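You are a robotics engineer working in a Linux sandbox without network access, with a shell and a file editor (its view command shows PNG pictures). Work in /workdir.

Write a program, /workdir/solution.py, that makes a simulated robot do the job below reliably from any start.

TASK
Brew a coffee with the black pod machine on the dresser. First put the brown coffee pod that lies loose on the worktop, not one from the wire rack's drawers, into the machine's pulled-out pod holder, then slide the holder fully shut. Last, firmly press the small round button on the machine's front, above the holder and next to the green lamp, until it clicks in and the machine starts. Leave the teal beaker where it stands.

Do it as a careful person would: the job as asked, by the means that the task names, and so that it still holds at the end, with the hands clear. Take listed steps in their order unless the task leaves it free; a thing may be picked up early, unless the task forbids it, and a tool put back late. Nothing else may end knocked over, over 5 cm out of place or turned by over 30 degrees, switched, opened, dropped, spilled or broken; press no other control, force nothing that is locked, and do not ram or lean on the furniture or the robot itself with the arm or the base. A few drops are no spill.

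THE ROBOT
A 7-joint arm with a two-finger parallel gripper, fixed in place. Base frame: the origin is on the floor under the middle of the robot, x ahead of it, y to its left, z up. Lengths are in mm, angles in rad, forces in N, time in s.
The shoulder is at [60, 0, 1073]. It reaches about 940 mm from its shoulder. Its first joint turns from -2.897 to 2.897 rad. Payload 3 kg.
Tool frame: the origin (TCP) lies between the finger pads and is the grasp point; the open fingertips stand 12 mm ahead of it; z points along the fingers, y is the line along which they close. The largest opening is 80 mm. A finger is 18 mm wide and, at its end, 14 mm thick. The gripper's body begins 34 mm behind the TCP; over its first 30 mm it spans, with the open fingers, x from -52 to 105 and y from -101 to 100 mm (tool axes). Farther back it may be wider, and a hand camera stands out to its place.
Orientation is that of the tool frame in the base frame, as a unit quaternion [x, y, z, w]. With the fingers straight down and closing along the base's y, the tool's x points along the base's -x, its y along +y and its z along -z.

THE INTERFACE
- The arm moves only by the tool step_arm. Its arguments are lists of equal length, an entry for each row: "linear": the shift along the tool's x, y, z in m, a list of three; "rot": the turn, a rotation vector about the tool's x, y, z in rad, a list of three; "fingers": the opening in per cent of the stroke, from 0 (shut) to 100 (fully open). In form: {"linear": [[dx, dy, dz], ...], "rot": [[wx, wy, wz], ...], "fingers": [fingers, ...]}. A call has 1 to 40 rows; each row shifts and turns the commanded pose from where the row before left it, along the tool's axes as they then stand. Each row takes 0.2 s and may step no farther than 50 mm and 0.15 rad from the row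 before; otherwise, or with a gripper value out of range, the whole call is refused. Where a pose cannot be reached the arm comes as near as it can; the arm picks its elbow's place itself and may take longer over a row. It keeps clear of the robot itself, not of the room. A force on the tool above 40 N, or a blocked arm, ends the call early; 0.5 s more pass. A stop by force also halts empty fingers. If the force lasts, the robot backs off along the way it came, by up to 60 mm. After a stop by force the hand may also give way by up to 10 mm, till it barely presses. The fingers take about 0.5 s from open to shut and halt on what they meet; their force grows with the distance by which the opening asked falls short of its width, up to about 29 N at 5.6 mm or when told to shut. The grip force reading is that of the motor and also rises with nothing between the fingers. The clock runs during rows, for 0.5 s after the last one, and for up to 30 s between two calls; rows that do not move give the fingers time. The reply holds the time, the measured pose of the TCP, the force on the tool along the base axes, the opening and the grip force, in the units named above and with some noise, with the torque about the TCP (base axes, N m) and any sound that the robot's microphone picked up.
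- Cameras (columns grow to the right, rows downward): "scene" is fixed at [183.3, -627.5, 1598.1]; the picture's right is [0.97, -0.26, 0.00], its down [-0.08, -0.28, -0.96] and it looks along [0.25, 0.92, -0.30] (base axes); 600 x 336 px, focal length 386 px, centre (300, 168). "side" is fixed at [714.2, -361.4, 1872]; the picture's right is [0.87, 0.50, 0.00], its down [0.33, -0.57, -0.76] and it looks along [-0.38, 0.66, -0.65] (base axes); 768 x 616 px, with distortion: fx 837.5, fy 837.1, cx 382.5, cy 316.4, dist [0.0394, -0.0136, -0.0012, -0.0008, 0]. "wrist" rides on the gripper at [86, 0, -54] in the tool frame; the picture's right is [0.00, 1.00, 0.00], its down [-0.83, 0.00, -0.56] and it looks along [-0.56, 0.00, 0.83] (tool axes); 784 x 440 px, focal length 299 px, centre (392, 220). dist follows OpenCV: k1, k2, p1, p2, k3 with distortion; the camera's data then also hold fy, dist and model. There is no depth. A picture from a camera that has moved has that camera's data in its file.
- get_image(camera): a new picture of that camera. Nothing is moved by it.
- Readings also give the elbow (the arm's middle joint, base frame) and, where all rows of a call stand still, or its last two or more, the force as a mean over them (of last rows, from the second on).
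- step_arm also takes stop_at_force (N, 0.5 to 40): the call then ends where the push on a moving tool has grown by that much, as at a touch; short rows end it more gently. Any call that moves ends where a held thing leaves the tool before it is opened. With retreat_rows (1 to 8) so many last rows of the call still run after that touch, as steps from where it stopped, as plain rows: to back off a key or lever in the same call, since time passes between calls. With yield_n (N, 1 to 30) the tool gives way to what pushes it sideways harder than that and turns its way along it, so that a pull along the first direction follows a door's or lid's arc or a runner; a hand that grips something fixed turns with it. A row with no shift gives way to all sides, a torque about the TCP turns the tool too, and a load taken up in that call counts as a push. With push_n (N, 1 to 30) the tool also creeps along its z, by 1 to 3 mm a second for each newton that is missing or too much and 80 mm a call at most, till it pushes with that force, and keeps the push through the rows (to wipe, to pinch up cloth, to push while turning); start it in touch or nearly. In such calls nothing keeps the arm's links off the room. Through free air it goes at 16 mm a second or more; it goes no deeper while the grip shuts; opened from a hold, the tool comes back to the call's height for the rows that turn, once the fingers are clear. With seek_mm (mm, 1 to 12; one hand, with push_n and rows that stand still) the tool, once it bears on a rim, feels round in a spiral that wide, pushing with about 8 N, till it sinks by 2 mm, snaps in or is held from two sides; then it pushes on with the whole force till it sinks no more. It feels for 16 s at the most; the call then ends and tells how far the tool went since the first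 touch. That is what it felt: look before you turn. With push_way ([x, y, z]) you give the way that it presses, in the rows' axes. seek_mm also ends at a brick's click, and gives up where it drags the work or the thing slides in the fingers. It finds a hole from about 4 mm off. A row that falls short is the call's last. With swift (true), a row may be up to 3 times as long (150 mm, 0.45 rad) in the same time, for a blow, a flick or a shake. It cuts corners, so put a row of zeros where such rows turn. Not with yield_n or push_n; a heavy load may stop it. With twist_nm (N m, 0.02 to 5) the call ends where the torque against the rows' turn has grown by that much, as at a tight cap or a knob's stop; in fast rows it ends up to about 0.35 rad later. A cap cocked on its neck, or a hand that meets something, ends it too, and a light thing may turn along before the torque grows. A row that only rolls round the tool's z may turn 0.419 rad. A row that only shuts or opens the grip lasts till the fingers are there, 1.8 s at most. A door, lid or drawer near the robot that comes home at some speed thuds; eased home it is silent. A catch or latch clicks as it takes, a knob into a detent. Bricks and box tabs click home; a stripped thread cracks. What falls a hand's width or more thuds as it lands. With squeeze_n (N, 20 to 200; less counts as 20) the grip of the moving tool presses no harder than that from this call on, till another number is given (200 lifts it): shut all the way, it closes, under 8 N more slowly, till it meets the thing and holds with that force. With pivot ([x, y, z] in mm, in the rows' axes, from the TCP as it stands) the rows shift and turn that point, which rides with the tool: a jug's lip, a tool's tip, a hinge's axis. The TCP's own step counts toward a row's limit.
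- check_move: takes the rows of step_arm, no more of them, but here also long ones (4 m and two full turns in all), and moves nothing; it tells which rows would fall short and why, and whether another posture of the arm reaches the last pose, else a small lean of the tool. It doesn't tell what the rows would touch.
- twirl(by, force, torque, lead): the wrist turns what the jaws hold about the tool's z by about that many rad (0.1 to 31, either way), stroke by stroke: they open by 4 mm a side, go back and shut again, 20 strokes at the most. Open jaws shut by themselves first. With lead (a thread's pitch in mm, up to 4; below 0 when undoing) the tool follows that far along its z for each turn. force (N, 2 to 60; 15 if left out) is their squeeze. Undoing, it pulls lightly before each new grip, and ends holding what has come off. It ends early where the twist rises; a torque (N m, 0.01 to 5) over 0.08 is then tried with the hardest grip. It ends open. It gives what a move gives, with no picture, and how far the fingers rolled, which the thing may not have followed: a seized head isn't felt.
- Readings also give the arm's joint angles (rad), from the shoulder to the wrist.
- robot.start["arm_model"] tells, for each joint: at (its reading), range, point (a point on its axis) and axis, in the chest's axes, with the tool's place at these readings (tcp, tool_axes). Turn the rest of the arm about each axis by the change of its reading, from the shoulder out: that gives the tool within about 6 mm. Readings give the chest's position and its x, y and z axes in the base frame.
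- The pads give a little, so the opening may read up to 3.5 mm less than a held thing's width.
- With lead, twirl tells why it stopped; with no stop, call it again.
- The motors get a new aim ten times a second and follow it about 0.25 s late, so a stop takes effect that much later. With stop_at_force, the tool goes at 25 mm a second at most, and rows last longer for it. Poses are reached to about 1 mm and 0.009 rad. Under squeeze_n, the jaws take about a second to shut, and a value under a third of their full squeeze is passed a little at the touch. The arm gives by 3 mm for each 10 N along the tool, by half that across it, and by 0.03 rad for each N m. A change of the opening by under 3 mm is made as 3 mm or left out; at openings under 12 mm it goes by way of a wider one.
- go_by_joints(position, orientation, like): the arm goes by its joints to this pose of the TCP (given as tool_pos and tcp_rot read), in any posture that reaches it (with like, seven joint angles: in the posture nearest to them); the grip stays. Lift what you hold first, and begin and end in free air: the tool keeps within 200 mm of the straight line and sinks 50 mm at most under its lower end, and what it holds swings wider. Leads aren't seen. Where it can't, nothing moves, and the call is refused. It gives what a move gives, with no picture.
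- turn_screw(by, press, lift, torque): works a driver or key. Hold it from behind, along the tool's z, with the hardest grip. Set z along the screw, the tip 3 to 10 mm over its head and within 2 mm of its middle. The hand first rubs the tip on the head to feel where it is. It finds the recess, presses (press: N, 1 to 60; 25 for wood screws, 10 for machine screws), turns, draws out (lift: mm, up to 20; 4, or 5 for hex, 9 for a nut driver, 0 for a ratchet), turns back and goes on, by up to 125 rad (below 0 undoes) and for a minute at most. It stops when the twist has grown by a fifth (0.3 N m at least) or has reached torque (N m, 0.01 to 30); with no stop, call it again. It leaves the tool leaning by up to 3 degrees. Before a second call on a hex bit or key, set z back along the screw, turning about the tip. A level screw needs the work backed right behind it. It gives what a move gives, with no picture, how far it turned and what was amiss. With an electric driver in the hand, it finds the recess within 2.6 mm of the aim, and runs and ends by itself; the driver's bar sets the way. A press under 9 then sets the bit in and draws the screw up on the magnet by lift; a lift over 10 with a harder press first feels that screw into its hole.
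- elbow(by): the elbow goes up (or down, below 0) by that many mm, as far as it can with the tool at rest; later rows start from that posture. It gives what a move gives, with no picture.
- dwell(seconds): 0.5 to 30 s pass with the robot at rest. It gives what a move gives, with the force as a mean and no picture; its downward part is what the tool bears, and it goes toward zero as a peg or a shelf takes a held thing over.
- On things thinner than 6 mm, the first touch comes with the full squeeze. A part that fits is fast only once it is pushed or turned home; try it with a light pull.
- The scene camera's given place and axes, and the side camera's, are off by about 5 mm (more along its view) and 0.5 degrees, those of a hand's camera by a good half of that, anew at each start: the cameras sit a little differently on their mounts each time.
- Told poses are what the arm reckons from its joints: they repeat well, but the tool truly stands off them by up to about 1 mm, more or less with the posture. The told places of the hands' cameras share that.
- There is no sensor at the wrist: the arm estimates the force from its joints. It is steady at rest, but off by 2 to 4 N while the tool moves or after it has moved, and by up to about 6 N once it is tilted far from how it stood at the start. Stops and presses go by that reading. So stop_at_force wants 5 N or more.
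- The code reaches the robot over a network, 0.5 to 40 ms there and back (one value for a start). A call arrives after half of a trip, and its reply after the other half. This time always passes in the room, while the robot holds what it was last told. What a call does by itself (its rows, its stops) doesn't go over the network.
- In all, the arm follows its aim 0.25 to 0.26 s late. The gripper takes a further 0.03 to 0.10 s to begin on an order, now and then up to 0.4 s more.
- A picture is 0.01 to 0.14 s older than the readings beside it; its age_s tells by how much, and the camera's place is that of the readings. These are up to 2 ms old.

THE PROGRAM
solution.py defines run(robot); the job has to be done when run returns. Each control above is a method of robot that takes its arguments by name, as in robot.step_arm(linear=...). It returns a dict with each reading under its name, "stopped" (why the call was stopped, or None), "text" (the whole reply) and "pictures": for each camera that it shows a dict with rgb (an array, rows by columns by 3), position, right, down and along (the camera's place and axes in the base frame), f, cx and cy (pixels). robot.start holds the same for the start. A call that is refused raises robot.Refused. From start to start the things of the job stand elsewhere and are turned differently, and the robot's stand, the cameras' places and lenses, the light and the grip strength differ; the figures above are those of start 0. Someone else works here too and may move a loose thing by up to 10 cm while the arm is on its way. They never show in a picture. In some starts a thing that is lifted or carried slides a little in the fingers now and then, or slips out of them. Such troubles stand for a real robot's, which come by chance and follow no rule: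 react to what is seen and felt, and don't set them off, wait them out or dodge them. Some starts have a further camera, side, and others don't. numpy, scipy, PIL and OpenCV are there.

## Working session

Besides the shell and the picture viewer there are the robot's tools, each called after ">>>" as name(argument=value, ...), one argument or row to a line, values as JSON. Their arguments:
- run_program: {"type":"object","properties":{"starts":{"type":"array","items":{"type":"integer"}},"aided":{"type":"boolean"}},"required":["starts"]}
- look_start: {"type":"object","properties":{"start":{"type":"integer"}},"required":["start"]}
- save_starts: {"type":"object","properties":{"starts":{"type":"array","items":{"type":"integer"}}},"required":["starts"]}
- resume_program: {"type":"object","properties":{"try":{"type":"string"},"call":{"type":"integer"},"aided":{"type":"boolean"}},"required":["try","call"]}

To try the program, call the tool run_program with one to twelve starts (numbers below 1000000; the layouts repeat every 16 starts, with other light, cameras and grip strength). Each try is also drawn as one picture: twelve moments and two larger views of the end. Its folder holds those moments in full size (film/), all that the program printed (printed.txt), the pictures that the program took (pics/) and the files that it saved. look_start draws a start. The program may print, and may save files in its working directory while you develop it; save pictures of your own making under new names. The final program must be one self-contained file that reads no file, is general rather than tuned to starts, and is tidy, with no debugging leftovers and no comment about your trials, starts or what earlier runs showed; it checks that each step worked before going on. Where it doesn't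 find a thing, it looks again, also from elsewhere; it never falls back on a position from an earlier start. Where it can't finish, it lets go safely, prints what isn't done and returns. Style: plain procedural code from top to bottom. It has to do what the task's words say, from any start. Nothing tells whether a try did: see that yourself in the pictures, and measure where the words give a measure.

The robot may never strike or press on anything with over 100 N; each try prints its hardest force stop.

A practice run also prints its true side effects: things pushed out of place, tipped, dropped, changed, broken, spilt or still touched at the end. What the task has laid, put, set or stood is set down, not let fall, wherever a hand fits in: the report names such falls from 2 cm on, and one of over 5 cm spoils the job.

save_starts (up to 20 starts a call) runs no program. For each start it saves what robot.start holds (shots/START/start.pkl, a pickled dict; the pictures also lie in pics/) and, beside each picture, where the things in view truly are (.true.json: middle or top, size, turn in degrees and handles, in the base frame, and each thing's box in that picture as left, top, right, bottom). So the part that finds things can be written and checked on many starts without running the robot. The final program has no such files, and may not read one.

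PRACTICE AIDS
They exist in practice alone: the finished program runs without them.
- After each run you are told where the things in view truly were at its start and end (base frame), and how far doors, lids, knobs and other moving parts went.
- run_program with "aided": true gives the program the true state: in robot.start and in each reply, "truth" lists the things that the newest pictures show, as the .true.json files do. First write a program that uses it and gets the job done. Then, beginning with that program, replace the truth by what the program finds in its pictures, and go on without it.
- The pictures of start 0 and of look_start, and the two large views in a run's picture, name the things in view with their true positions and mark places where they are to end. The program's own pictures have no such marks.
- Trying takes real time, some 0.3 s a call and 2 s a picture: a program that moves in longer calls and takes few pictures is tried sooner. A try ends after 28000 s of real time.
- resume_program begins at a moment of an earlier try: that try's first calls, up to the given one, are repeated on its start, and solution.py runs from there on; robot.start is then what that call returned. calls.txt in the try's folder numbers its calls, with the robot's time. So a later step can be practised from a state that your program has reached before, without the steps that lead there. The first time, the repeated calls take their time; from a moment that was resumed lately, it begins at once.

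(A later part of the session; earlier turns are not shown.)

```bash
cd /workdir; sed -n 520,980p solution.py
```

```text
        enter, leave = np.minimum(a, b).max(-1), np.maximum(a, b).min(-1)
        unhidden &= (enter > leave) | (enter > depth) | (leave < 0)
    free[free] = unhidden
    return free


POD_POINTS = np.array([circle(height * UP, UP, radius) for radius, height in POD_CIRCLES])


def pod_patch(view, brown, centre):
    """The picture round this place at 0.6 mm a pixel, as evidence for the pod's body and for its lid."""
    size = 200
    zoom = (centre - view["position"]) @ view["along"] / view["f"] / 0.6
    corner = size / 2 - zoom * project(view, centre)
    brown = cv2.warpAffine(brown, np.c_[zoom * np.eye(2), corner], (size, size), borderValue=np.nan)
    known, brown = ~np.isnan(brown), np.nan_to_num(brown)
    filled = cv2.morphologyEx(brown, cv2.MORPH_CLOSE, cv2.getStructuringElement(cv2.MORPH_ELLIPSE, (23, 23)))
    body = np.clip((filled - 0.16) / 0.12, -1, 1)
    lettering = (body > 0.3) & (brown < 0.6 * filled)
    return {**view, "f": view["f"] * zoom, "cx": view["cx"] * zoom + corner[0], "cy": view["cy"] * zoom + corner[1],
            "body": body * known, "lid": (2.0 * lettering - 0.2) * known}


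def pod_match(patch, centre, axis):
    """How well a pod in this pose covers what is brown, and its lid what is lettered; about 1 at best."""
    across = square_to(axis, np.array([0.0, 1.0, -1.0]))
    turn = np.array([across, np.cross(axis, across), axis])
    pixels = np.round(16 * project(patch, centre + POD_POINTS @ turn)).clip(-1e5, 1e5).astype(np.int32)
    body, lid = np.zeros((2,) + patch["body"].shape, np.uint8)
    for mask, part in ((body, pixels[:2]), (body, pixels[2:]), (lid, pixels[:1])):
        cv2.fillConvexPoly(mask, cv2.convexHull(part.reshape(-1, 2)), 1, shift=4)
    lid_shows = (patch["position"] - centre) @ axis > POD_HEIGHT / 2
    return (patch["body"][body > 0].sum() + lid_shows * patch["lid"][lid > 0].sum()) / 5000


def fit_pod(patches, pose_for, guesses, steps):
    def score(trials):
        return np.mean([[pod_match(patch, *pose_for(*trial)) for trial in trials] for patch in patches], 0)

    values, match = climb(score, guesses[np.argmax(score(guesses))], steps, 4)
    centre, axis = pose_for(*values)
    return SimpleNamespace(centre=centre, axis=axis, match=match)


def brown_on_worktop(view):
    """How much browner than the worktop each pixel is; not a number where the worktop doesn't show."""
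    free, brown = open_worktop(view), brownness(view)
    return np.where(free, brown - np.median(brown[free] if free.any() else 0), np.nan).astype(np.float32)


def see_pod(*views):
    """The pod that lies loose in these pictures, upright, upside down or on its side; or None."""
    view = views[-1]
    browns = [brown_on_worktop(each) for each in views]
    blobs = cv2.morphologyEx((browns[-1] > 0.22).astype(np.uint8), cv2.MORPH_CLOSE, np.ones((7, 7)))
    _, _, stats, middles = cv2.connectedComponentsWithStats(blobs)
    pods = []
    for area, middle in zip(stats[1:, cv2.CC_STAT_AREA], middles[1:]):
        line = rays(view, middle)
        depth = (WORKTOP_LEVEL + POD_HEIGHT / 2 - view["position"][2]) / line[2]
        if not 250 < area * (depth / view["f"]) ** 2 < 4000:
            continue
        x, y, _ = centre = view["position"] + depth * line
        patches = [pod_patch(each, brown, centre) for each, brown in zip(views, browns)]
        for tilt in (0, np.pi):
            pods.append(fit_pod(patches, partial(resting_pod, tilt), [[x, y]], [4, 4]))
        for first in range(0, 360, 60):
            guesses = grid([x - 4, x, x + 4], [y - 4, y, y + 4], np.radians([first, first + 30]))
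            pods.append(fit_pod(patches, partial(resting_pod, POD_LYING_TILT), guesses, [3, 3, 0.2]))
    pods = [pod for pod in pods if pod.match > 0.18]
    return max(pods, key=lambda pod: pod.match + 0.04 * pod.axis[2], default=None)


def see_pod_again(view, sightings):
    """The pod as this picture and the last sightings show it together; they are forgotten if it has moved."""
    pod = see_pod(view)
    if pod is None:
        return None
    sightings.append((view, pod.match))
    views, matches = zip(*sightings[-4:])
    together = see_pod(*views) if len(views) > 1 else pod
    if together is not None and together.match > 0.85 * np.mean(matches):
        return together
    del sightings[:-1]
    return pod


def see_held_pod(arm):
    """Where the pod sits between the fingers, seen against the dark machine; or None."""
    view, position = look(arm), tool_pose(arm)[0]

    def pose_for(ahead, up, lean):
        axis = np.array([np.sin(lean), 0, np.cos(lean)])
        return position + [ahead, 0, up] - GRIP_HEIGHT * axis, axis

    patch = pod_patch(view, brownness(view) - 0.05, pose_for(0, 0, 0)[0])
    pod = fit_pod([patch], pose_for, grid([0], [0, -5], np.radians(np.arange(-60, 61, 15))), [2, 2, 0.1])
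    return pod if pod.match > 0.5 else None


def pod_is_seated(arm):
    """Whether the pod's lid is seen lying level in the holder, at the height of a pod on its floor."""
    view = look(arm)
    lid = outline(circle(POD_HEIGHT * UP, -UP, POD_RADIUS - 1, 32), 5)
    places = grid(np.arange(-14, 15) + arm.slide, range(-8, 9), [0])
    scores = edge_score(view, red_shade(view, 1.5), lid + places[:, None, None], 1.5)
    return scores.max() > 0.5


# ---------------------------------------------------------------- handling the pod

def holding(arm):
    return arm.fingers == SHUT and arm.reading["width"] > 20


def search_pod(arm, sightings):
    """Look over the worktop, from one place after another, until the pod shows."""
    for y, yaw in ((170, 0.35), (300, -0.3), (450, 0.6), (600, 0.8), (300, 0.3), (60, 0), (-180, -0.3)):
        if any(travel(arm, [-170, y, z], hand_axes(yaw, np.radians(5))) for z in (70, -90)):
            pod = see_pod_again(look(arm), sightings)
            if pod is not None:
                return pod
    return None


def lean_at(tilt, held_axis):
    """How far from upright a held pod is with the hand at this tilt."""
    return np.arccos(np.clip(np.dot([-np.sin(tilt), 0, -np.cos(tilt)], held_axis), -1, 1))


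def grip_for(pod, yaw, tilt, nudge):
    """How the hand would hold the pod at this yaw and tilt, and how near upright it could then turn it.

    With a nudge, so many mm ahead and aside, it is only a pinch off the pod's middle.
    """
    axes = hand_axes(yaw, tilt)
    held_axis = pod.axis @ axes
    by_ends = abs(held_axis[1]) > 0.7
    if nudge:
        spot = pod.centre + turn_about_z(yaw) @ [*nudge, 0]
    elif pod.axis[2] > 0.9:
        spot = pod.centre + GRIP_HEIGHT * UP
    elif pod.axis[2] < -0.9:
        spot = pod.centre + 8 * UP
    elif by_ends:
        spot, held_axis = pod.centre + 3 * UP, np.round(held_axis)
    else:
        spot = pod.centre + POD_CIRCLES[:2, 1].mean() * pod.axis - 3 * axes[:, 2]
    spot[2] = max(spot[2], WORKTOP_LEVEL + 5 - (HAND_POINTS @ axes[2]).min())
    return SimpleNamespace(
        spot=spot, axes=axes, yaw=yaw, tilt=tilt, nudge=nudge, away=UP if tilt > 0 else -axes[:, 2],
        width=POD_HEIGHT if by_ends else 2 * POD_RADIUS, held_centre=(pod.centre - spot) @ axes, held_axis=held_axis,
        lean=min(lean_at(other, held_axis) for other in PUT_TILTS),
        ready=pod.axis[2] > 0.9 and tilt == GRIP_TILT and not nudge)


def turn_from(angle, other):
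    return abs((angle - other + np.pi) % (2 * np.pi) - np.pi)


def grip_cost(arm, grip):
    """How unhandy the grip is; infinite if the hand has no room for it."""
    room = np.inf
    for height in (0, 30, 60, 100):
        room = min(room, clearance(arm, grip.spot + height * grip.away, grip.axes))
        if room < 2:
            return np.inf
    failures = sum(np.trace(grip.axes.T @ axes) > 2.95 for axes in arm.failed_grips)
    cost = turn_from(grip.yaw, outward_yaw(arm, grip.spot) / 2) + 2 * failures + max(0, 20 - room) / 5
    if grip.nudge:
        return cost + np.square(grip.nudge).sum() / 80
    return cost + 10 * abs(grip.held_axis[1]) + 4 * grip.lean + 3 * (not grip.ready)


def places_for(arm, grip):
    """Roomy places on the worktop for the held pod, best first, as (spot, axes, way out) of the hand.

    The pod is set upright if the grip allows, else on its side with its lid to the front for the next grip.
    """
    def cost(choice):
        x, y, yaw, tilt = choice
        easy_yaw, lean = outward_yaw(arm, np.array([x, y, 0])), lean_at(tilt, grip.held_axis)
        effort = abs(y - grip.spot[1]) / 300 - x / 40 + turn_from(yaw, easy_yaw) / 2
        if lean < 0.6:
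            return effort + 4 * lean
        lid = hand_axes(yaw, tilt) @ grip.held_axis
        turned_away = turn_from(np.arctan2(lid[1], lid[0]), np.pi + easy_yaw / 2)
        return effort + 6 + 2 * abs(lean - POD_LYING_TILT) + 3 * max(0, turned_away - 0.8)

    leans = {tilt: lean_at(tilt, grip.held_axis) for tilt in PUT_TILTS}
    tilts = [tilt for tilt, lean in leans.items() if lean < 0.6 or 1 < lean < 2]
    for x, y, yaw, tilt in sorted(grid((0, -35), (280, 350, 430), np.radians(range(-180, 180, 15)), tilts), key=cost):
        axes = hand_axes(yaw, tilt)
        spot = resting_pod(leans[tilt], x, y)[0] - axes @ grip.held_centre
        away = UP if tilt > 0 else -axes[:, 2]
        if all(clearance(arm, spot + height * away, axes) > 20 for height in (0, 60)):
            yield spot, axes, away


def grip_is_feasible(arm, grip):
    """Whether the hand gets to the grip and, if the pod has to be set down again, on to a place for it."""
    gripping = [(grip.spot, grip.axes)]
    route = plan_route(arm, grip.spot + 100 * grip.away, grip.axes, beyond=gripping)
    if route is None or grip.ready or grip.nudge:
        return route is not None
    return any(in_reach(arm, route + gripping + [(spot + 60 * away, axes), (spot, axes)])
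               for spot, axes, away in itertools.islice(places_for(arm, grip), 25))


def cramped(pod):
    return furniture_distance(pod.centre[None]) < 45


def choose_grip(arm, pod):
    """The handiest grip that is clear of the furniture and within reach, else such a pinch, else None.

    Close to the furniture it is hard to see how a fallen pod lies, so there it is only pinched.
    """
    all_yaws = np.radians(np.arange(-180, 180, 10))
    square_yaws = np.arctan2(pod.axis[1], pod.axis[0]) + np.radians([0, 8, -8, 180, 188, 172, 90, 270])
    asides = (0, 8, -8, 13, -13, 18, -18)
    kinds = [(all_yaws if abs(pod.axis[2]) > 0.9 else square_yaws, [None]),
             (all_yaws, itertools.product((0, 8, -8), asides)),
             (all_yaws, itertools.product((16, -16), asides))]
    for yaws, nudges in kinds:
        grips = [grip_for(pod, *choice) for choice in itertools.product(yaws, PICK_TILTS, nudges)]
        grips = [grip for grip in grips if grip.ready or grip.nudge or not cramped(pod)]
        costs = np.array([grip_cost(arm, grip) for grip in grips])
        refused = set()
        for index in np.argsort(costs)[:np.isfinite(costs).sum()]:
            grip = grips[index]
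            if (grip.yaw, grip.tilt) in refused or len(refused) >= 40:
                continue
            if grip_is_feasible(arm, grip):
                return grip
            refused.add((grip.yaw, grip.tilt))
    return None


def look_nearer(arm, pod, sightings):
    """The pod as seen from the nearest free place in front of it, or None."""
    for back in (60, 110, 160):
        place, axes = pod.centre + [-back, 0, 100], hand_axes(0, GRIP_TILT)
        if clearance(arm, place, axes) > 12 and travel(arm, place, axes):
            return see_pod_again(look(arm), sightings) or pod
    return pod


def close_in(arm, pod, sightings):
    """Come down over the pod, looking twice on the way; the grip for it once it lies still and as planned for."""
    if pod.axis[2] < 0.9 or cramped(pod):
        pod = look_nearer(arm, pod, sightings)
    else:
        sightings.clear()
    for _ in range(6):
        grip = choose_grip(arm, pod)
        if grip is None:
            return None
        planned = pod
        for height in (100, 42):
            there = travel(arm, grip.spot + height * grip.away, grip.axes)
            pod = there and (see_pod_again(look(arm), sightings) or grip.nudge and pod)
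            if not pod:
                arm.failed_grips.append(grip.axes)
                return None
            if np.linalg.norm(pod.centre - planned.centre) > 20:
                break
        else:
            grip = grip_for(pod, grip.yaw, grip.tilt, grip.nudge)
            as_planned = len(sightings) > 1 and pod.axis @ planned.axis > np.cos(np.radians(12))
            if (as_planned or grip.nudge) and clearance(arm, grip.spot, grip.axes) > 0:
                return grip
    return None


def draw_out(arm, grip):
    """Draw the pinched pod over the worktop, away from the furniture and from the worktop's edges."""
    def room(shift):
        spot = grip.spot + shift
        pod_room = min(furniture_distance(spot[None]), *(spot[:2] - WORKTOP_CORNERS[0]))
        return pod_room + min(20, clearance(arm, spot, grip.axes))

    shifts = [turn_about_z(angle) @ [55, 0, 2] for angle in np.radians(np.arange(0, 360, 15))]
    best = max(shifts, key=lambda shift: room(shift / 4) + room(shift))
    move(arm, grip.spot + best, grip.axes, step=5, stop_at_force=12)


def take(arm, grip):
    """Shut the fingers on the pod and lift it. Unless they hold it across its middle, they only draw it out."""
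    glide(arm, grip.spot + 34 * grip.away, grip.axes)
    if move(arm, grip.spot, grip.axes, step=5, stop_at_force=9):
        set_fingers(arm, SHUT)
        if grip.nudge or not -(3 if grip.ready else 12) < arm.reading["width"] - grip.width < 3:
            if holding(arm):
                draw_out(arm, grip)
            set_fingers(arm, OPEN)
    arm.failed_grips = [] if holding(arm) else arm.failed_grips + [grip.axes]
    glide(arm, tool_pose(arm)[0] + 45 * grip.away, grip.axes, step=10)
    return holding(arm)


def set_on_worktop(arm, spot, axes, away):
    """Lower the held pod till it touches and let go; False if the hand doesn't get there."""
    if travel(arm, spot + 35 * UP, axes, step=20) and move(arm, spot + 6 * UP, axes, step=5, stop_at_force=9):
        move(arm, spot - UP, axes, step=1, stop_at_force=5)
    if holding(arm) and tool_pose(arm)[0][2] > spot[2] + 15:
        return False
    set_fingers(arm, OPEN)
    glide(arm, tool_pose(arm)[0] + 60 * away, tool_pose(arm)[1], step=10)
    return True


def put_down(arm, grip):
    """Set the held pod on the best place within reach, else back where it was."""
    for spot, axes, away in places_for(arm, grip):
        if plan_route(arm, spot + 35 * UP, axes, beyond=[(spot, axes), (spot + 60 * away, axes)]):
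            if set_on_worktop(arm, spot, axes, away):
                return True
    arm.failed_grips.append(grip.axes)
    return set_on_worktop(arm, grip.spot, grip.axes, grip.away)


def carry_to_holder(arm):
    """Bring the pod over the holder, keeping it above the worktop and away from its edge."""
    side = np.array([1, 1 if tool_pose(arm)[0][1] > -100 else -1, 1])
    axes = OVER_HOLDER[1]
    for x, top in itertools.product((20, -20), (CARRY_HEIGHT, 0, -100, -200)):
        places = side * [[x, 300, WORKTOP_LEVEL + 75], [x, 300, top], [-28, 150, CARRY_HEIGHT],
                         [-28, 60, CARRY_HEIGHT], OVER_HOLDER[0]]
        first, *via, last = [(place, axes) for place in places]
        if plan_route(arm, *first, beyond=[*via, last]):
            done = travel(arm, *first) and holding(arm) and move(arm, *last, via=via) and holding(arm)
            return done
    return False


def set_in_holder(arm):
    """Lower the pod until the fingers rest on the holder's walls, and let go."""
    position, axes = tool_pose(arm)
    pod = see_held_pod(arm)
    x = min(5, arm.slide - 4 - (0 if pod is None else np.clip(pod.centre[0] - position[0], -8, 8)))
    on_walls = HOLDER_DEPTH + FINGER_REACH
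    move(arm, [x, 0, on_walls + 25], axes, step=10)
    for goal, step in ((on_walls + 8, 4), (on_walls - 3, 1), (on_walls - 3, 1)):
        if holding(arm) and tool_pose(arm)[0][2] > on_walls + 3.5:
            move(arm, [x, 0, goal], axes, step=step, stop_at_force=5)
    if holding(arm) and tool_pose(arm)[0][2] < on_walls + 5:
        set_fingers(arm, 70)
    move(arm, [x, 0, CARRY_HEIGHT], axes, step=10)


def pull_holder_out(arm):
    """Draw a holder that has been nudged in back out by its tab."""
    tab, axes = TAB_TIP + [7, 0, 2], OVER_TAB[1]
    if not (travel(arm, *OVER_TAB) and move(arm, *BEFORE_TAB)):
        return
    if move(arm, tab + [arm.slide, 0, 0], axes, step=5, stop_at_force=10):
        set_fingers(arm, SHUT)
        move(arm, tab, axes, step=3, stop_at_force=15)
        set_fingers(arm, OPEN)
    move(arm, *BEFORE_TAB, step=10)
    move(arm, *OVER_TAB)
    survey_machine(arm, turning=False)


def load_pod(arm):
    """Pick the pod up and set it in the holder; one that has fallen over is stood up first."""
    misses = 0
    for _ in range(16):
        sightings = []
        pod = search_pod(arm, sightings)
        grip = pod and close_in(arm, pod, sightings)
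        if grip and take(arm, grip) and grip.ready and carry_to_holder(arm):
            set_in_holder(arm)
            if not holding(arm) and pod_is_seated(arm):
                return True
        if holding(arm) and not put_down(arm, grip):
            return False
        set_fingers(arm, OPEN)
        back_out(arm)
        if survey_machine(arm, turning=False) and arm.slide > 6:
            pull_holder_out(arm)
        if not pod and travel(arm, *OVER_HOLDER) and pod_is_seated(arm):
            return True
        misses = 0 if grip else misses + 1
        if misses == 4:
            return False
    return False


# ---------------------------------------------------------------- holder and button

def shut_holder(arm):
    """Push the holder's tab with the shut fingertips until the catch takes and the holder is seen home."""
    touching, axes = TAB_TIP + [-13.5, 0, 2], OVER_TAB[1]
    for extra in (1.5, 4, 7):
        set_fingers(arm, SHUT)
        ready = touching + [arm.slide - 18, 0, 0]
        if not (move(arm, *OVER_TAB) and move(arm, *BEFORE_TAB) and move(arm, ready, axes, step=10)):
            return False
        if move(arm, touching + [max(arm.slide, HOLDER_TRAVEL - 16), 0, 0], axes, step=5, stop_at_force=15):
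            move(arm, touching + [HOLDER_TRAVEL + extra, 0, 0], axes, step=1.5, settle=3, stop_at_force=20)
        move(arm, BEFORE_TAB[0] + 10 * UP, axes, step=20)
        move(arm, *OVER_TAB)
        set_fingers(arm, OPEN)
        if survey_machine(arm, turning=False) and arm.slide > HOLDER_TRAVEL - 4.5:
            return True
    return False


def lamp_is_lit(arm):
    view = look(arm)
    column, row = project(view, LAMP).astype(int)
    patch = cv2.GaussianBlur(view["rgb"][row - 12:row + 13, column - 12:column + 13, 1], (0, 0), 1)
    return patch.max() > max(140, 2 * np.median(patch))


def start_machine(arm):
    """Press the button home in one stroke. Each press switches the machine, so the lamp has the last word."""
    axes = hand_axes(0, np.radians(55))
    touching = BUTTON - [15, 0, 0]
    depth = 6
    for _ in range(5):
        set_fingers(arm, SHUT)
        if not (move(arm, touching - [30, 0, 0], axes) and move(arm, touching - [6, 0, 0], axes, step=8)):
            return False
        move(arm, touching + [depth, 0, 0], axes, step=2, settle=2, stop_at_force=25)
        clicked = "click" in arm.heard
        move(arm, touching - [30, 0, 0], axes, step=10)
        if not move(arm, *FRONT_VIEW):
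            return False
        if lamp_is_lit(arm) and clicked:
            return True
        if not clicked:
            depth += 2
            set_fingers(arm, OPEN)
            survey_machine(arm, turning=False)
    return False


def run(robot):
    arm = SimpleNamespace(robot=robot, reading=robot.start, heard="", fingers=OPEN, mount=np.zeros(3), slide=0.0,
                          failed_grips=[], trail=[])
    set_frame(arm, np.zeros(3), np.eye(3))
    if not locate_machine(arm):
        print("Not done: the machine wasn't found, so pod, holder and button are as they were.")
        return
    if not load_pod(arm):
        print("Not done: the pod isn't in the holder, the holder isn't shut and the machine isn't started.")
    elif not shut_holder(arm):
        print("Not done: the holder isn't shut and the machine isn't started.")
    elif not start_machine(arm):
        print("Not done: the machine isn't started.")
    else:
        print("The coffee is brewing.")
    travel(arm, *HAND_CLEAR)
```

```bash
cd /workdir; for s in 4007 4011; do echo == $s; ls runs/046_start$s; cat runs/046_start$s/printed.txt; awk '{printf "%s:%s%s ", $1,$2,substr($4,1,1)}' runs/046_start$s/calls.txt; echo; ls runs/046_start$s/pics | grep png | tr '\n' ' '; done; cat dev/peek.py; head -5 runs/046_start4011/calls.txt
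```

```text
== 4007
calls.txt
film
film.png
pics
printed.txt
solution.py
Not done: the pod isn't in the holder, the holder isn't shut and the machine isn't started.
1:2.8s 2:2.8g 3:4.6s 4:5.6e 5:5.6g 6:6.3c 7:7.6s 8:7.6g 9:7.6c 10:9.4s 11:10.2e 12:10.2g 13:10.2c 14:11.7s 15:12.5e 16:12.5g 17:13.1c 18:15.5s 19:15.5g 20:16.8c 21:16.8c 22:20.6s 23:20.6g 24:21.1c 25:22.4s 26:22.4g 27:24.9s 28:27.0s 29:28.5s 30:30.2s 31:30.2c 32:30.2c 33:31.5s 34:33.6s 35:35.3s 36:35.4c 37:35.4c 38:38.5s 39:38.5g 40:38.5c 41:40.3s 42:41.1e 43:41.1g 44:41.1c 45:42.6s 46:43.4e 47:43.4g 48:43.7c 49:46.0s 50:46.0g 51:46.4c 52:50.2s 53:50.2g 54:58.8c 55:58.8c 56:64.8s 57:64.8g 58:66.8c 59:68.1s 60:68.1g 61:71.2s 62:73.3s 63:74.8s 64:78.0s 65:79.7s 66:81.4s 67:82.5s 68:82.6c 69:82.7c 70:82.7c 71:82.8c 72:86.8s 73:92.3s 74:93.1e 75:93.1g 76:93.2c 77:94.7s 78:95.5e 79:95.5g 80:95.7c 81:98.1s 82:99.3e 83:99.3g 84:99.7c 85:103.5s 86:103.5g 87:105.2c 88:105.2c 89:105.2c 90:106.5s 91:106.5g 92:108.6c 93:109.9s 94:109.9g 95:113.3s 96:115.4s 97:116.9s 98:118.6s 99:118.7c 100:118.7c 101:121.6s 102:122.4e 103:124.3s 104:126.4s 105:127.9s 106:129.8s 107:130.9s 108:131.0c 109:131.1c 110:135.7s 111:136.7e 112:136.7g 113:136.7c 114:138.4s 115:138.4g 116:138.5c 117:140.0s 118:140.0g 119:140.2c 120:142.6s 121:143.8e 122:143.8g 123:144.2c 124:147.5s 125:148.3e 126:148.3g 127:149.8c 128:149.9c 129:149.9c 130:151.4s 131:152.2e 132:152.2g 133:154.2c 134:155.5s 135:156.3e 136:156.3g 137:159.9s 138:162.0s 139:163.3s 140:165.0s 141:165.1c 142:165.1c 143:167.5s 144:169.0s 145:170.9s 146:172.1s 147:172.1c 148:172.2c 149:176.7s 150:178.2e 151:178.2g 152:178.2c 153:179.9s 154:181.1e 155:181.1g 156:181.2c 157:182.7s 158:183.6e 159:183.6g 160:183.8c 161:186.2s 162:187.3e 163:187.3g 164:187.8c 165:190.9s 166:192.2e 167:192.2g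 168:193.7c 169:193.7c 170:193.7c 171:195.2s 172:196.0e 173:196.0g 174:197.8c 175:199.1s 176:199.9e 177:199.9g 178:203.2s 179:205.3s 180:206.6s 181:208.3s 182:208.4c 183:208.4c 184:212.9s 185:214.0e 186:215.9s 187:217.9s 188:219.6s 189:221.5s 190:222.6s 191:222.7c 192:222.7c 193:227.5s 194:228.7e 195:228.7g 196:228.7c 197:230.4s 198:231.6e 199:231.6g 200:231.7c 201:233.2s 202:234.1e 203:234.1g 204:234.4c 205:236.7s 206:238.1e 207:238.1g 208:239.7c 209:239.7c 210:243.3s 211:244.1e 212:244.1g 213:244.6c 214:245.9s 215:246.7e 216:246.7g 217:249.8c 218:249.8c 219:251.3s 220:252.3e 221:252.3g 222:253.7c 223:255.0s 224:255.8e 225:255.8g 226:258.7s 227:260.8s 228:262.1s 229:263.8s 230:263.8c 231:263.8c 232:265.4s 233:266.1e 234:270.2s 235:271.7s 236:271.7c 237:271.7c 238:273.8s 239:275.1e 240:275.1g 241:275.1c 242:276.9s 243:278.3e 244:278.3g 245:278.3c 246:279.8s 247:280.8e 248:280.8g 249:281.1c 250:283.4s 251:284.5e 252:284.5g 253:284.7c 254:286.7s 255:287.6e 256:287.6g 257:287.8c 258:290.1s 259:291.1e 260:291.1g 261:291.3c 262:293.2s 263:294.0e 264:294.0g 265:294.2c 266:297.2s 267:298.5e 268:298.5g 269:298.7c 270:301.3s 271:302.5e 272:302.5g 273:302.7c 274:305.3s 275:306.9e 276:306.9g 277:308.1s 278:308.1c 279:308.2c 280:310.9s 281:312.1e 282:312.1g 283:312.2c 284:313.9s 285:315.4e 286:315.4g 287:315.4c 288:317.0s 289:318.0e 290:318.0g 291:318.3c 292:319.7s 293:320.5e 294:320.5g 295:320.5c 296:323.1s 297:324.5e 298:324.5g 299:324.7c 300:326.6s 301:327.4e 302:327.4g 303:327.9c 304:330.2s 305:331.2e 306:331.2g 307:331.4c 308:333.3s 309:334.1e 310:334.1g 311:334.3c 312:337.3s 313:338.5e 314:338.5g 315:338.8c 316:341.3s 317:342.5e 318:342.5g 319:342.7c 320:345.3s 321:346.8e 322:346.8g 323:348.0s 324:348.1c 325:348.1c 326:350.8s 327:352.2e 328:352.2g 329:352.2c 330:354.0s 331:354.0g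 332:354.0c 333:355.5s 334:355.5g 335:355.8c 336:357.1s 337:357.1g 338:357.1c 339:359.6s 340:359.6g 341:359.9c 342:361.8s 343:363.1e 344:363.1g 345:363.3c 346:365.7s 347:365.7g 348:365.9c 349:367.8s 350:368.6e 351:368.6g 352:368.8c 353:371.7s 354:371.7g 355:371.9c 356:374.5s 357:374.5g 358:374.7c 359:377.2s 360:378.0e 361:378.0g 362:379.3s 363:379.3c 364:379.3c 365:382.1s 366:382.1g 367:382.1c 368:383.8s 369:384.6e 370:384.6g 371:384.7c 372:386.2s 373:386.2g 374:386.4c 375:387.8s 376:387.8g 377:387.8c 378:390.3s 379:390.3g 380:390.6c 381:392.5s 382:392.5g 383:393.1c 384:395.4s 385:395.4g 386:395.6c 387:397.5s 388:398.3e 389:398.3g 390:398.5c 391:401.4s 392:401.4g 393:401.6c 394:404.2s 395:404.2g 396:404.4c 397:406.9s 398:407.7e 399:407.7g 400:409.0s 401:409.0c 402:409.0c 403:411.8s 404:411.8g 405:411.8c 406:413.5s 407:414.3e 408:414.3g 409:414.4c 410:415.9s 411:416.7e 412:416.7g 413:416.9c 414:418.2s 415:419.1e 416:419.1g 417:419.1c 418:421.2s 419:422.0e 
000_scene.png 000_side.png 000_wrist.png 002_wrist.png 006_wrist.png 009_wrist.png 013_wrist.png 018_wrist.png 021_wrist.png 026_wrist.png 030_wrist.png 045_wrist.png 050_wrist.png 054_wrist.png 058_wrist.png 061_wrist.png 067_wrist.png 070_wrist.png 089_wrist.png 093_wrist.png 098_wrist.png 102_wrist.png 107_wrist.png 111_wrist.png 132_wrist.png 136_wrist.png 139_wrist.png 143_wrist.png 148_wrist.png 154_wrist.png 159_wrist.png 176_wrist.png 180_wrist.png 184_wrist.png 189_wrist.png 193_wrist.png 200_wrist.png 204_wrist.png 224_wrist.png 229_wrist.png 233_wrist.png 237_wrist.png 243_wrist.png 247_wrist.png 252_wrist.png 256_wrist.png 273_wrist.png 277_wrist.png 281_wrist.png 285_wrist.png 289_wrist.png 294_wrist.png 298_wrist.png 302_wrist.png 306_wrist.png 311_wrist.png 317_wrist.png 321_wrist.png 325_wrist.png 329_wrist.png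 334_wrist.png 338_wrist.png 342_wrist.png 346_wrist.png 350_wrist.png 355_wrist.png 359_wrist.png 365_wrist.png 368_wrist.png 371_wrist.png 374_wrist.png 378_wrist.png 382_wrist.png 385_wrist.png 389_wrist.png 392_wrist.png 395_wrist.png 399_wrist.png 405_wrist.png 409_wrist.png 412_wrist.png 415_wrist.png 418_wrist.png 421_wrist.png 424_wrist.png 428_wrist.png 432_wrist.png 435_wrist.png 439_wrist.png 444_wrist.png 448_wrist.png 452_wrist.png 456_wrist.png == 4011
calls.txt
film
film.png
pics
printed.txt
solution.py
Not done: the pod isn't in the holder, the holder isn't shut and the machine isn't started.
1:2.0s 2:2.0g 3:3.8s 4:3.8g 5:4.5c 6:5.8s 7:5.8g 8:5.9c 9:7.6s 10:8.7e 11:8.7g 12:8.7c 13:10.2s 14:10.2g 15:10.8c 16:13.2s 17:13.2g 18:14.8c 19:14.9c 20:18.8s 21:19.6e 22:19.6g 23:20.2c 24:21.5s 25:22.3e 26:22.3g 27:24.9c 28:24.9c 29:26.4s 30:27.2e 31:27.2g 32:28.7c 33:30.1s 34:30.9e 35:30.9g 36:33.6s 37:35.7s 38:37.2s 39:38.9s 40:39.0c 41:39.0c 42:41.0s 43:41.9e 44:43.7s 45:45.2s 46:45.3c 47:45.4c 48:48.9s 49:48.9g 50:49.0c 51:50.7s 52:50.7g 53:50.7c 54:52.3s 55:52.3g 56:52.6c 57:54.9s 58:54.9g 59:55.2c 60:57.1s 61:58.1e 62:58.1g 63:58.4c 64:60.7s 65:61.5e 66:61.5g 67:61.7c 68:63.6s 69:64.5e 70:64.5g 71:64.7c 72:67.6s 73:67.6g 74:67.8c 75:70.4s 76:70.4g 77:70.6c 78:73.1s 79:73.9e 80:73.9g 81:75.2s 82:75.2c 83:75.3c 84:78.0s 85:78.0g 86:78.1c 87:79.8s 88:81.0e 89:81.0g 90:81.0c 91:82.6s 92:82.6g 93:82.8c 94:84.2s 95:84.2g 96:84.2c 97:86.8s 98:86.8g 99:87.0c 100:88.9s 101:90.4e 102:90.5g 103:90.6c 104:93.0s 105:93.0g 106:93.2c 107:95.1s 108:95.9e 109:95.9g 110:96.1c 111:99.1s 112:99.1g 113:99.3c 114:101.9s 115:101.9g 116:102.1c 117:104.6s 118:105.5e 119:105.5g 120:106.7s 121:106.8c 122:106.8c 123:109.5s 124:109.5g 125:109.6c 126:111.3s 127:112.6e 128:112.7g 129:112.7c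 130:114.2s 131:114.2g 132:114.5c 133:115.8s 134:115.8g 135:115.9c 136:118.5s 137:118.5g 138:118.7c 139:120.6s 140:120.6g 141:121.2c 142:123.6s 143:124.4e 144:124.4g 145:124.6c 146:126.6s 147:127.4e 148:127.4g 149:127.6c 150:130.5s 151:130.6g 152:130.8c 153:133.3s 154:133.3g 155:133.5c 156:136.1s 157:136.1g 158:137.4s 159:137.4c 160:137.4c 161:140.2s 162:140.2g 163:140.2c 164:141.9s 165:143.2e 166:143.2g 167:143.3c 168:144.8s 169:144.8g 170:145.1c 171:146.4s 172:146.4g 173:146.5c 174:149.0s 175:149.0g 176:149.2c 177:151.2s 178:152.4e 179:152.4g 180:152.7c 181:155.0s 182:155.8e 183:155.8g 184:156.0c 185:158.0s 186:158.8e 187:158.8g 188:159.0c 189:161.9s 190:161.9g 191:162.2c 192:164.7s 193:164.7g 194:164.9c 195:167.5s 196:168.3e 197:168.3g 198:169.6s 199:169.6c 200:169.6c 201:172.4s 202:172.4g 203:172.4c 204:174.2s 205:175.3e 206:175.3g 207:175.3c 208:176.8s 209:176.9g 210:177.1c 211:178.5s 212:178.5g 213:178.5c 214:180.7s 
000_scene.png 000_side.png 000_wrist.png 002_wrist.png 004_wrist.png 008_wrist.png 012_wrist.png 015_wrist.png 019_wrist.png 025_wrist.png 029_wrist.png 035_wrist.png 040_wrist.png 057_wrist.png 060_wrist.png 063_wrist.png 067_wrist.png 071_wrist.png 076_wrist.png 080_wrist.png 084_wrist.png 087_wrist.png 092_wrist.png 097_wrist.png 102_wrist.png 105_wrist.png 108_wrist.png 112_wrist.png 116_wrist.png 120_wrist.png 124_wrist.png 128_wrist.png 131_wrist.png 136_wrist.png 141_wrist.png 146_wrist.png 149_wrist.png 152_wrist.png 156_wrist.png 159_wrist.png 163_wrist.png 168_wrist.png 171_wrist.png 175_wrist.png 178_wrist.png 183_wrist.png 188_wrist.png 191_wrist.png 194_wrist.png 197_wrist.png 202_wrist.png 206_wrist.png 210_wrist.png 214_wrist.png 217_wrist.png 221_wrist.png 227_wrist.png 231_wrist.png 234_wrist.png 237_wrist.png def run(robot):
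    s = robot.start
    print(s["tool_pos"], s["stopped"], s["width"], s["gripper_force"], [l for l in s["text"].splitlines() if l.startswith("heard")])
    robot.dwell(seconds=1.5)
    robot.get_image(camera="wrist")
1 2.0 s step_arm
2 2.0 s get_image
3 3.8 s step_arm
4 3.8 s get_image
5 4.5 s check_move
```

View /workdir/runs/046_start4011/film.png

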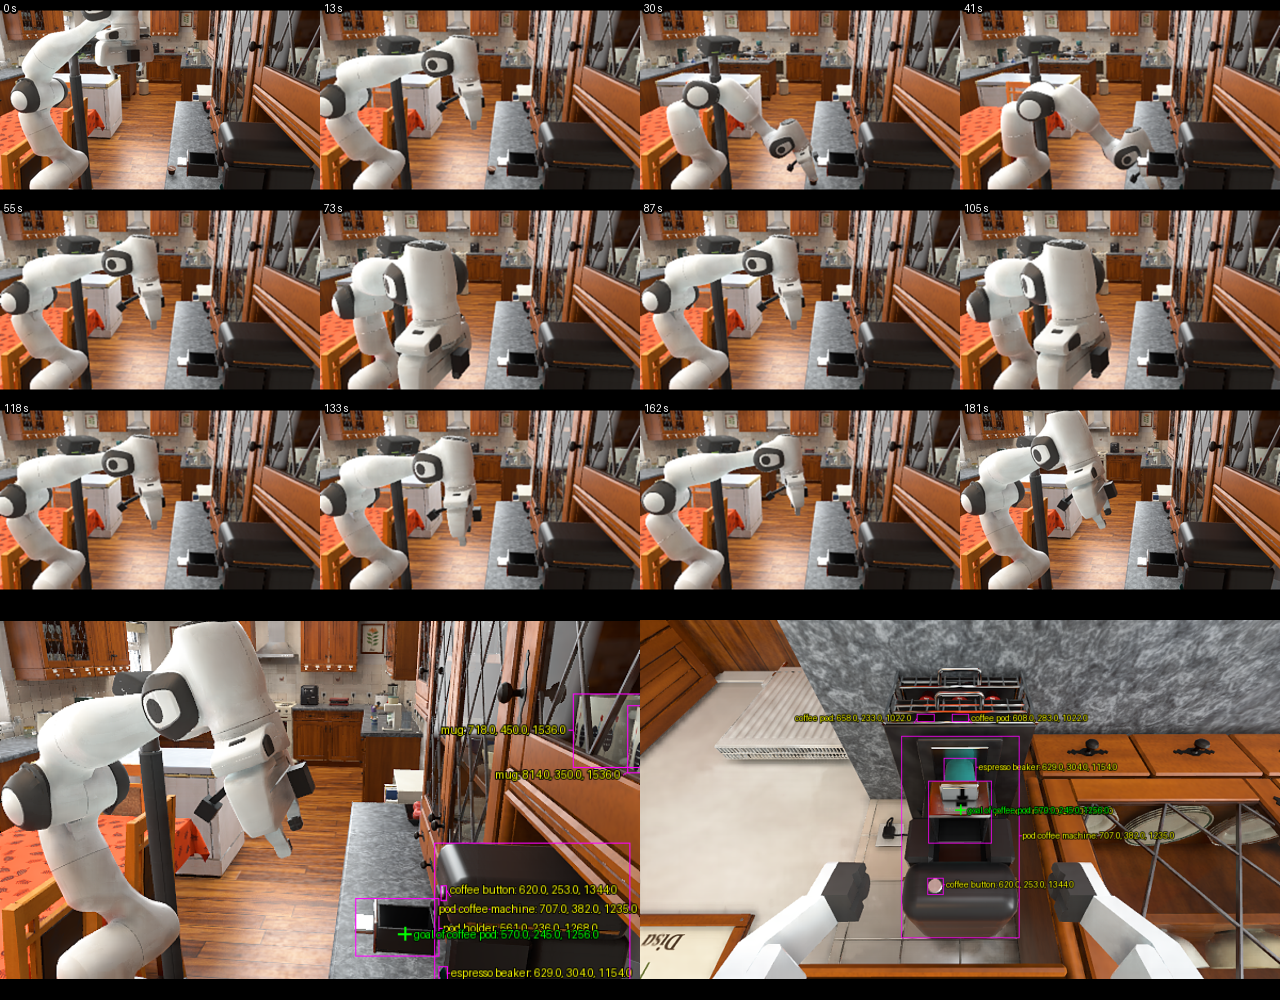

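```bash
cd /workdir; cat > dev/mont.py <<'E'
import sys, cv2, numpy as np
d=sys.argv[1]; names=sys.argv[2:]
ims=[]
for n in names:
    im=cv2.imread(f"{d}/pics/{int(n):03d}_wrist.png")
    im=cv2.resize(im,None,fx=0.62,fy=0.62,interpolation=cv2.INTER_AREA)
    cv2.putText(im,n,(5,20),0,0.7,(0,255,255),2); ims.append(im)
while len(ims)%3: ims.append(np.zeros_like(ims[0]))
cv2.imwrite("c1.png",np.vstack([np.hstack(ims[i:i+3]) for i in range(0,len(ims),3)]))
E
python3 dev/mont.py runs/046_start4011 19 25 29 35 40 57 60 63 67
```

```text
(no output)
```

View /workdir/c1.png

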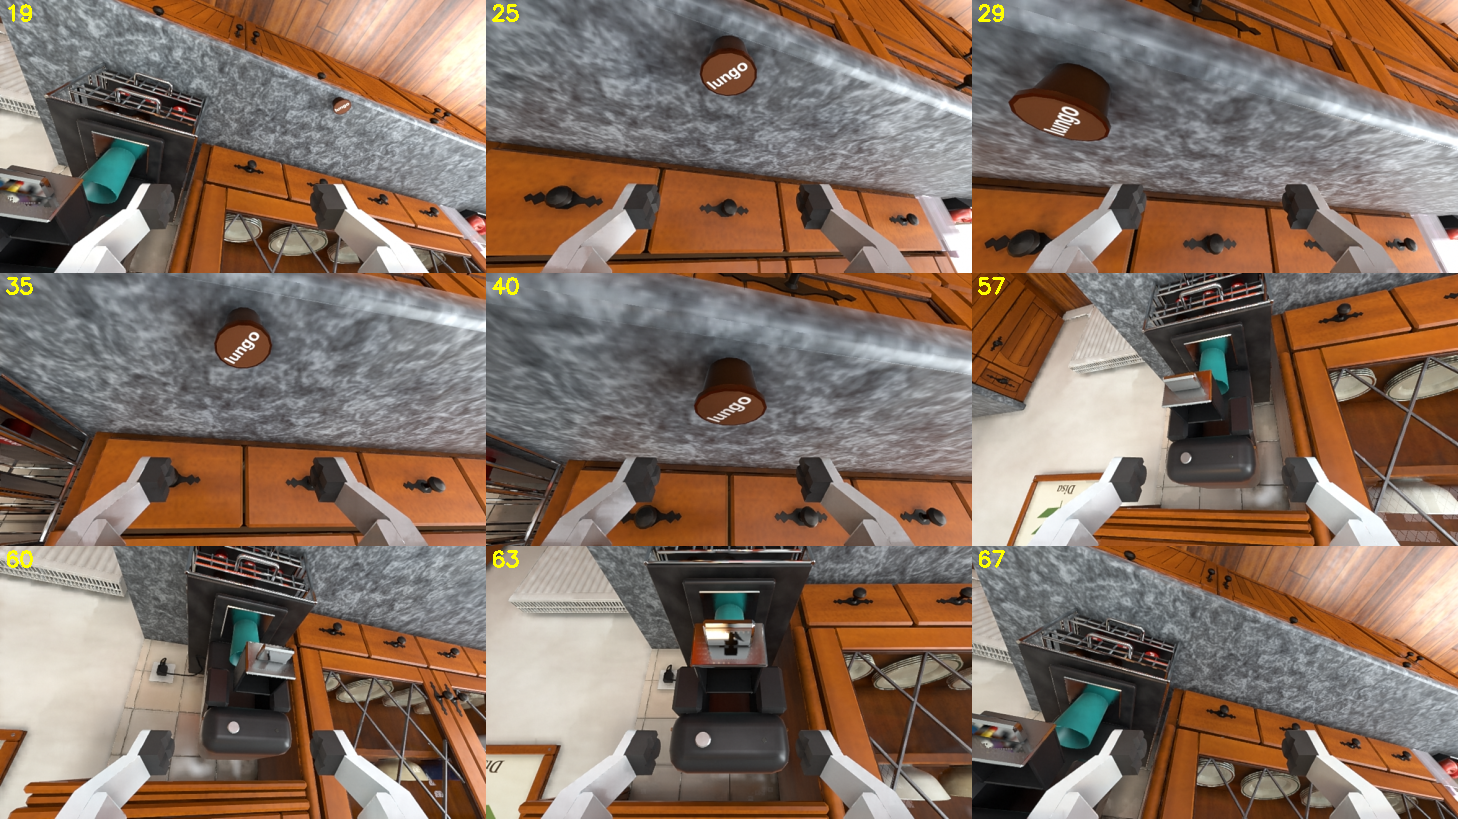

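```bash
cd /workdir; cp dev/peek.py solution.py; python3 dev/mont.py runs/046_start4007 21 26 30 54 58 61 67 70 102 107 111 139 143 148 154 159 184 189 193 200 204
```

```text
(no output)
```

>>> resume_program(
  try="046_start4011",
  call=44,
)

```text
start 4011: the program ran to its end; ended at 46 s after 2 calls; force stops 0; side effects: none; picture: runs/047_start4011/film.png
truly, at the start (base frame, mm): coffee pod middle [158.0, 506.0, 925.0], turned -166.0 degrees; coffee machine holder top [570.0, 245.0, 1256.0], turned -135.0 degrees; pod holder middle [561.0, 236.0, 1268.0], slid to 85.0 (shut 0.0, open 85.0); coffee button middle [620.0, 253.0, 1344.0], slid to -0.0 (shut 0.0, open 3.0)
truly, at the end (base frame, mm): coffee pod middle [196.0, -40.0, 65.0], turned -50.0 degrees; coffee machine holder top [570.0, 245.0, 1256.0], turned -135.0 degrees; pod holder middle [561.0, 236.0, 1268.0], slid to 85.0 (shut 0.0, open 85.0); coffee button middle [620.0, 253.0, 1344.0], slid to -0.0 (shut 0.0, open 3.0); saucer middle [541.0, 665.0, 1124.0], turned -37.0 degrees; saucer middle [541.0, 665.0, 1118.0], turned -39.0 degrees; saucer middle [541.0, 665.0, 1111.0], turned -40.0 degrees; saucer middle [541.0, 665.0, 1105.0], turned -41.0 degrees; coffee pod middle [608.0, 382.0, 1022.0], turned -135.0 degrees; tea light drawer middle [531.0, 641.0, 984.0], slid to 0.0 (shut 0.0, open 205.0); espresso beaker middle [629.0, 304.0, 1154.0], turned -135.0 degrees; coffee pod middle [559.0, 332.0, 939.0], turned -135.0 degrees; coffee pod middle [608.0, 283.0, 1022.0], turned -135.0 degrees; coffee pod middle [608.0, 382.0, 939.0], turned -135.0 degrees; bowl middle [512.0, 697.0, 1394.0], turned -43.0 degrees; coffee pod middle [658.0, 332.0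, 1022.0], turned -135.0 degrees
truly, parts that move: pod holder slides from 0 (shut) to 85 (open) mm: 85 at the start, 85 to 85 on the way, 85 at the end; coffee button slides from 0 (shut) to 3 (open) mm: -0 at the start, -0 to -0 on the way, -0 at the end; upper pod drawer slides from 0 (shut) to 200 (open) mm: 0 at the start, 0 to 0 on the way, 0 at the end; battery drawer slides from 0 (shut) to 394 (open) mm: 0 at the start, 0 to 0 on the way, 0 at the end; clothes peg drawer slides from 0 (shut) to 205 (open) mm: 0 at the start, 0 to 0 on the way, 0 at the end; tea light drawer slides from 0 (shut) to 205 (open) mm: 0 at the start, 0 to 0 on the way, 0 at the end; lower pod drawer slides from 0 (shut) to 200 (open) mm: 0 at the start, 0 to 0 on the way, 0 at the end
[373.3, 472.7, 1163.1] stopped in row 7: the held thing left the tool; the commanded pose is now the measured one 0.0 18.8 ['heard: thud']
```

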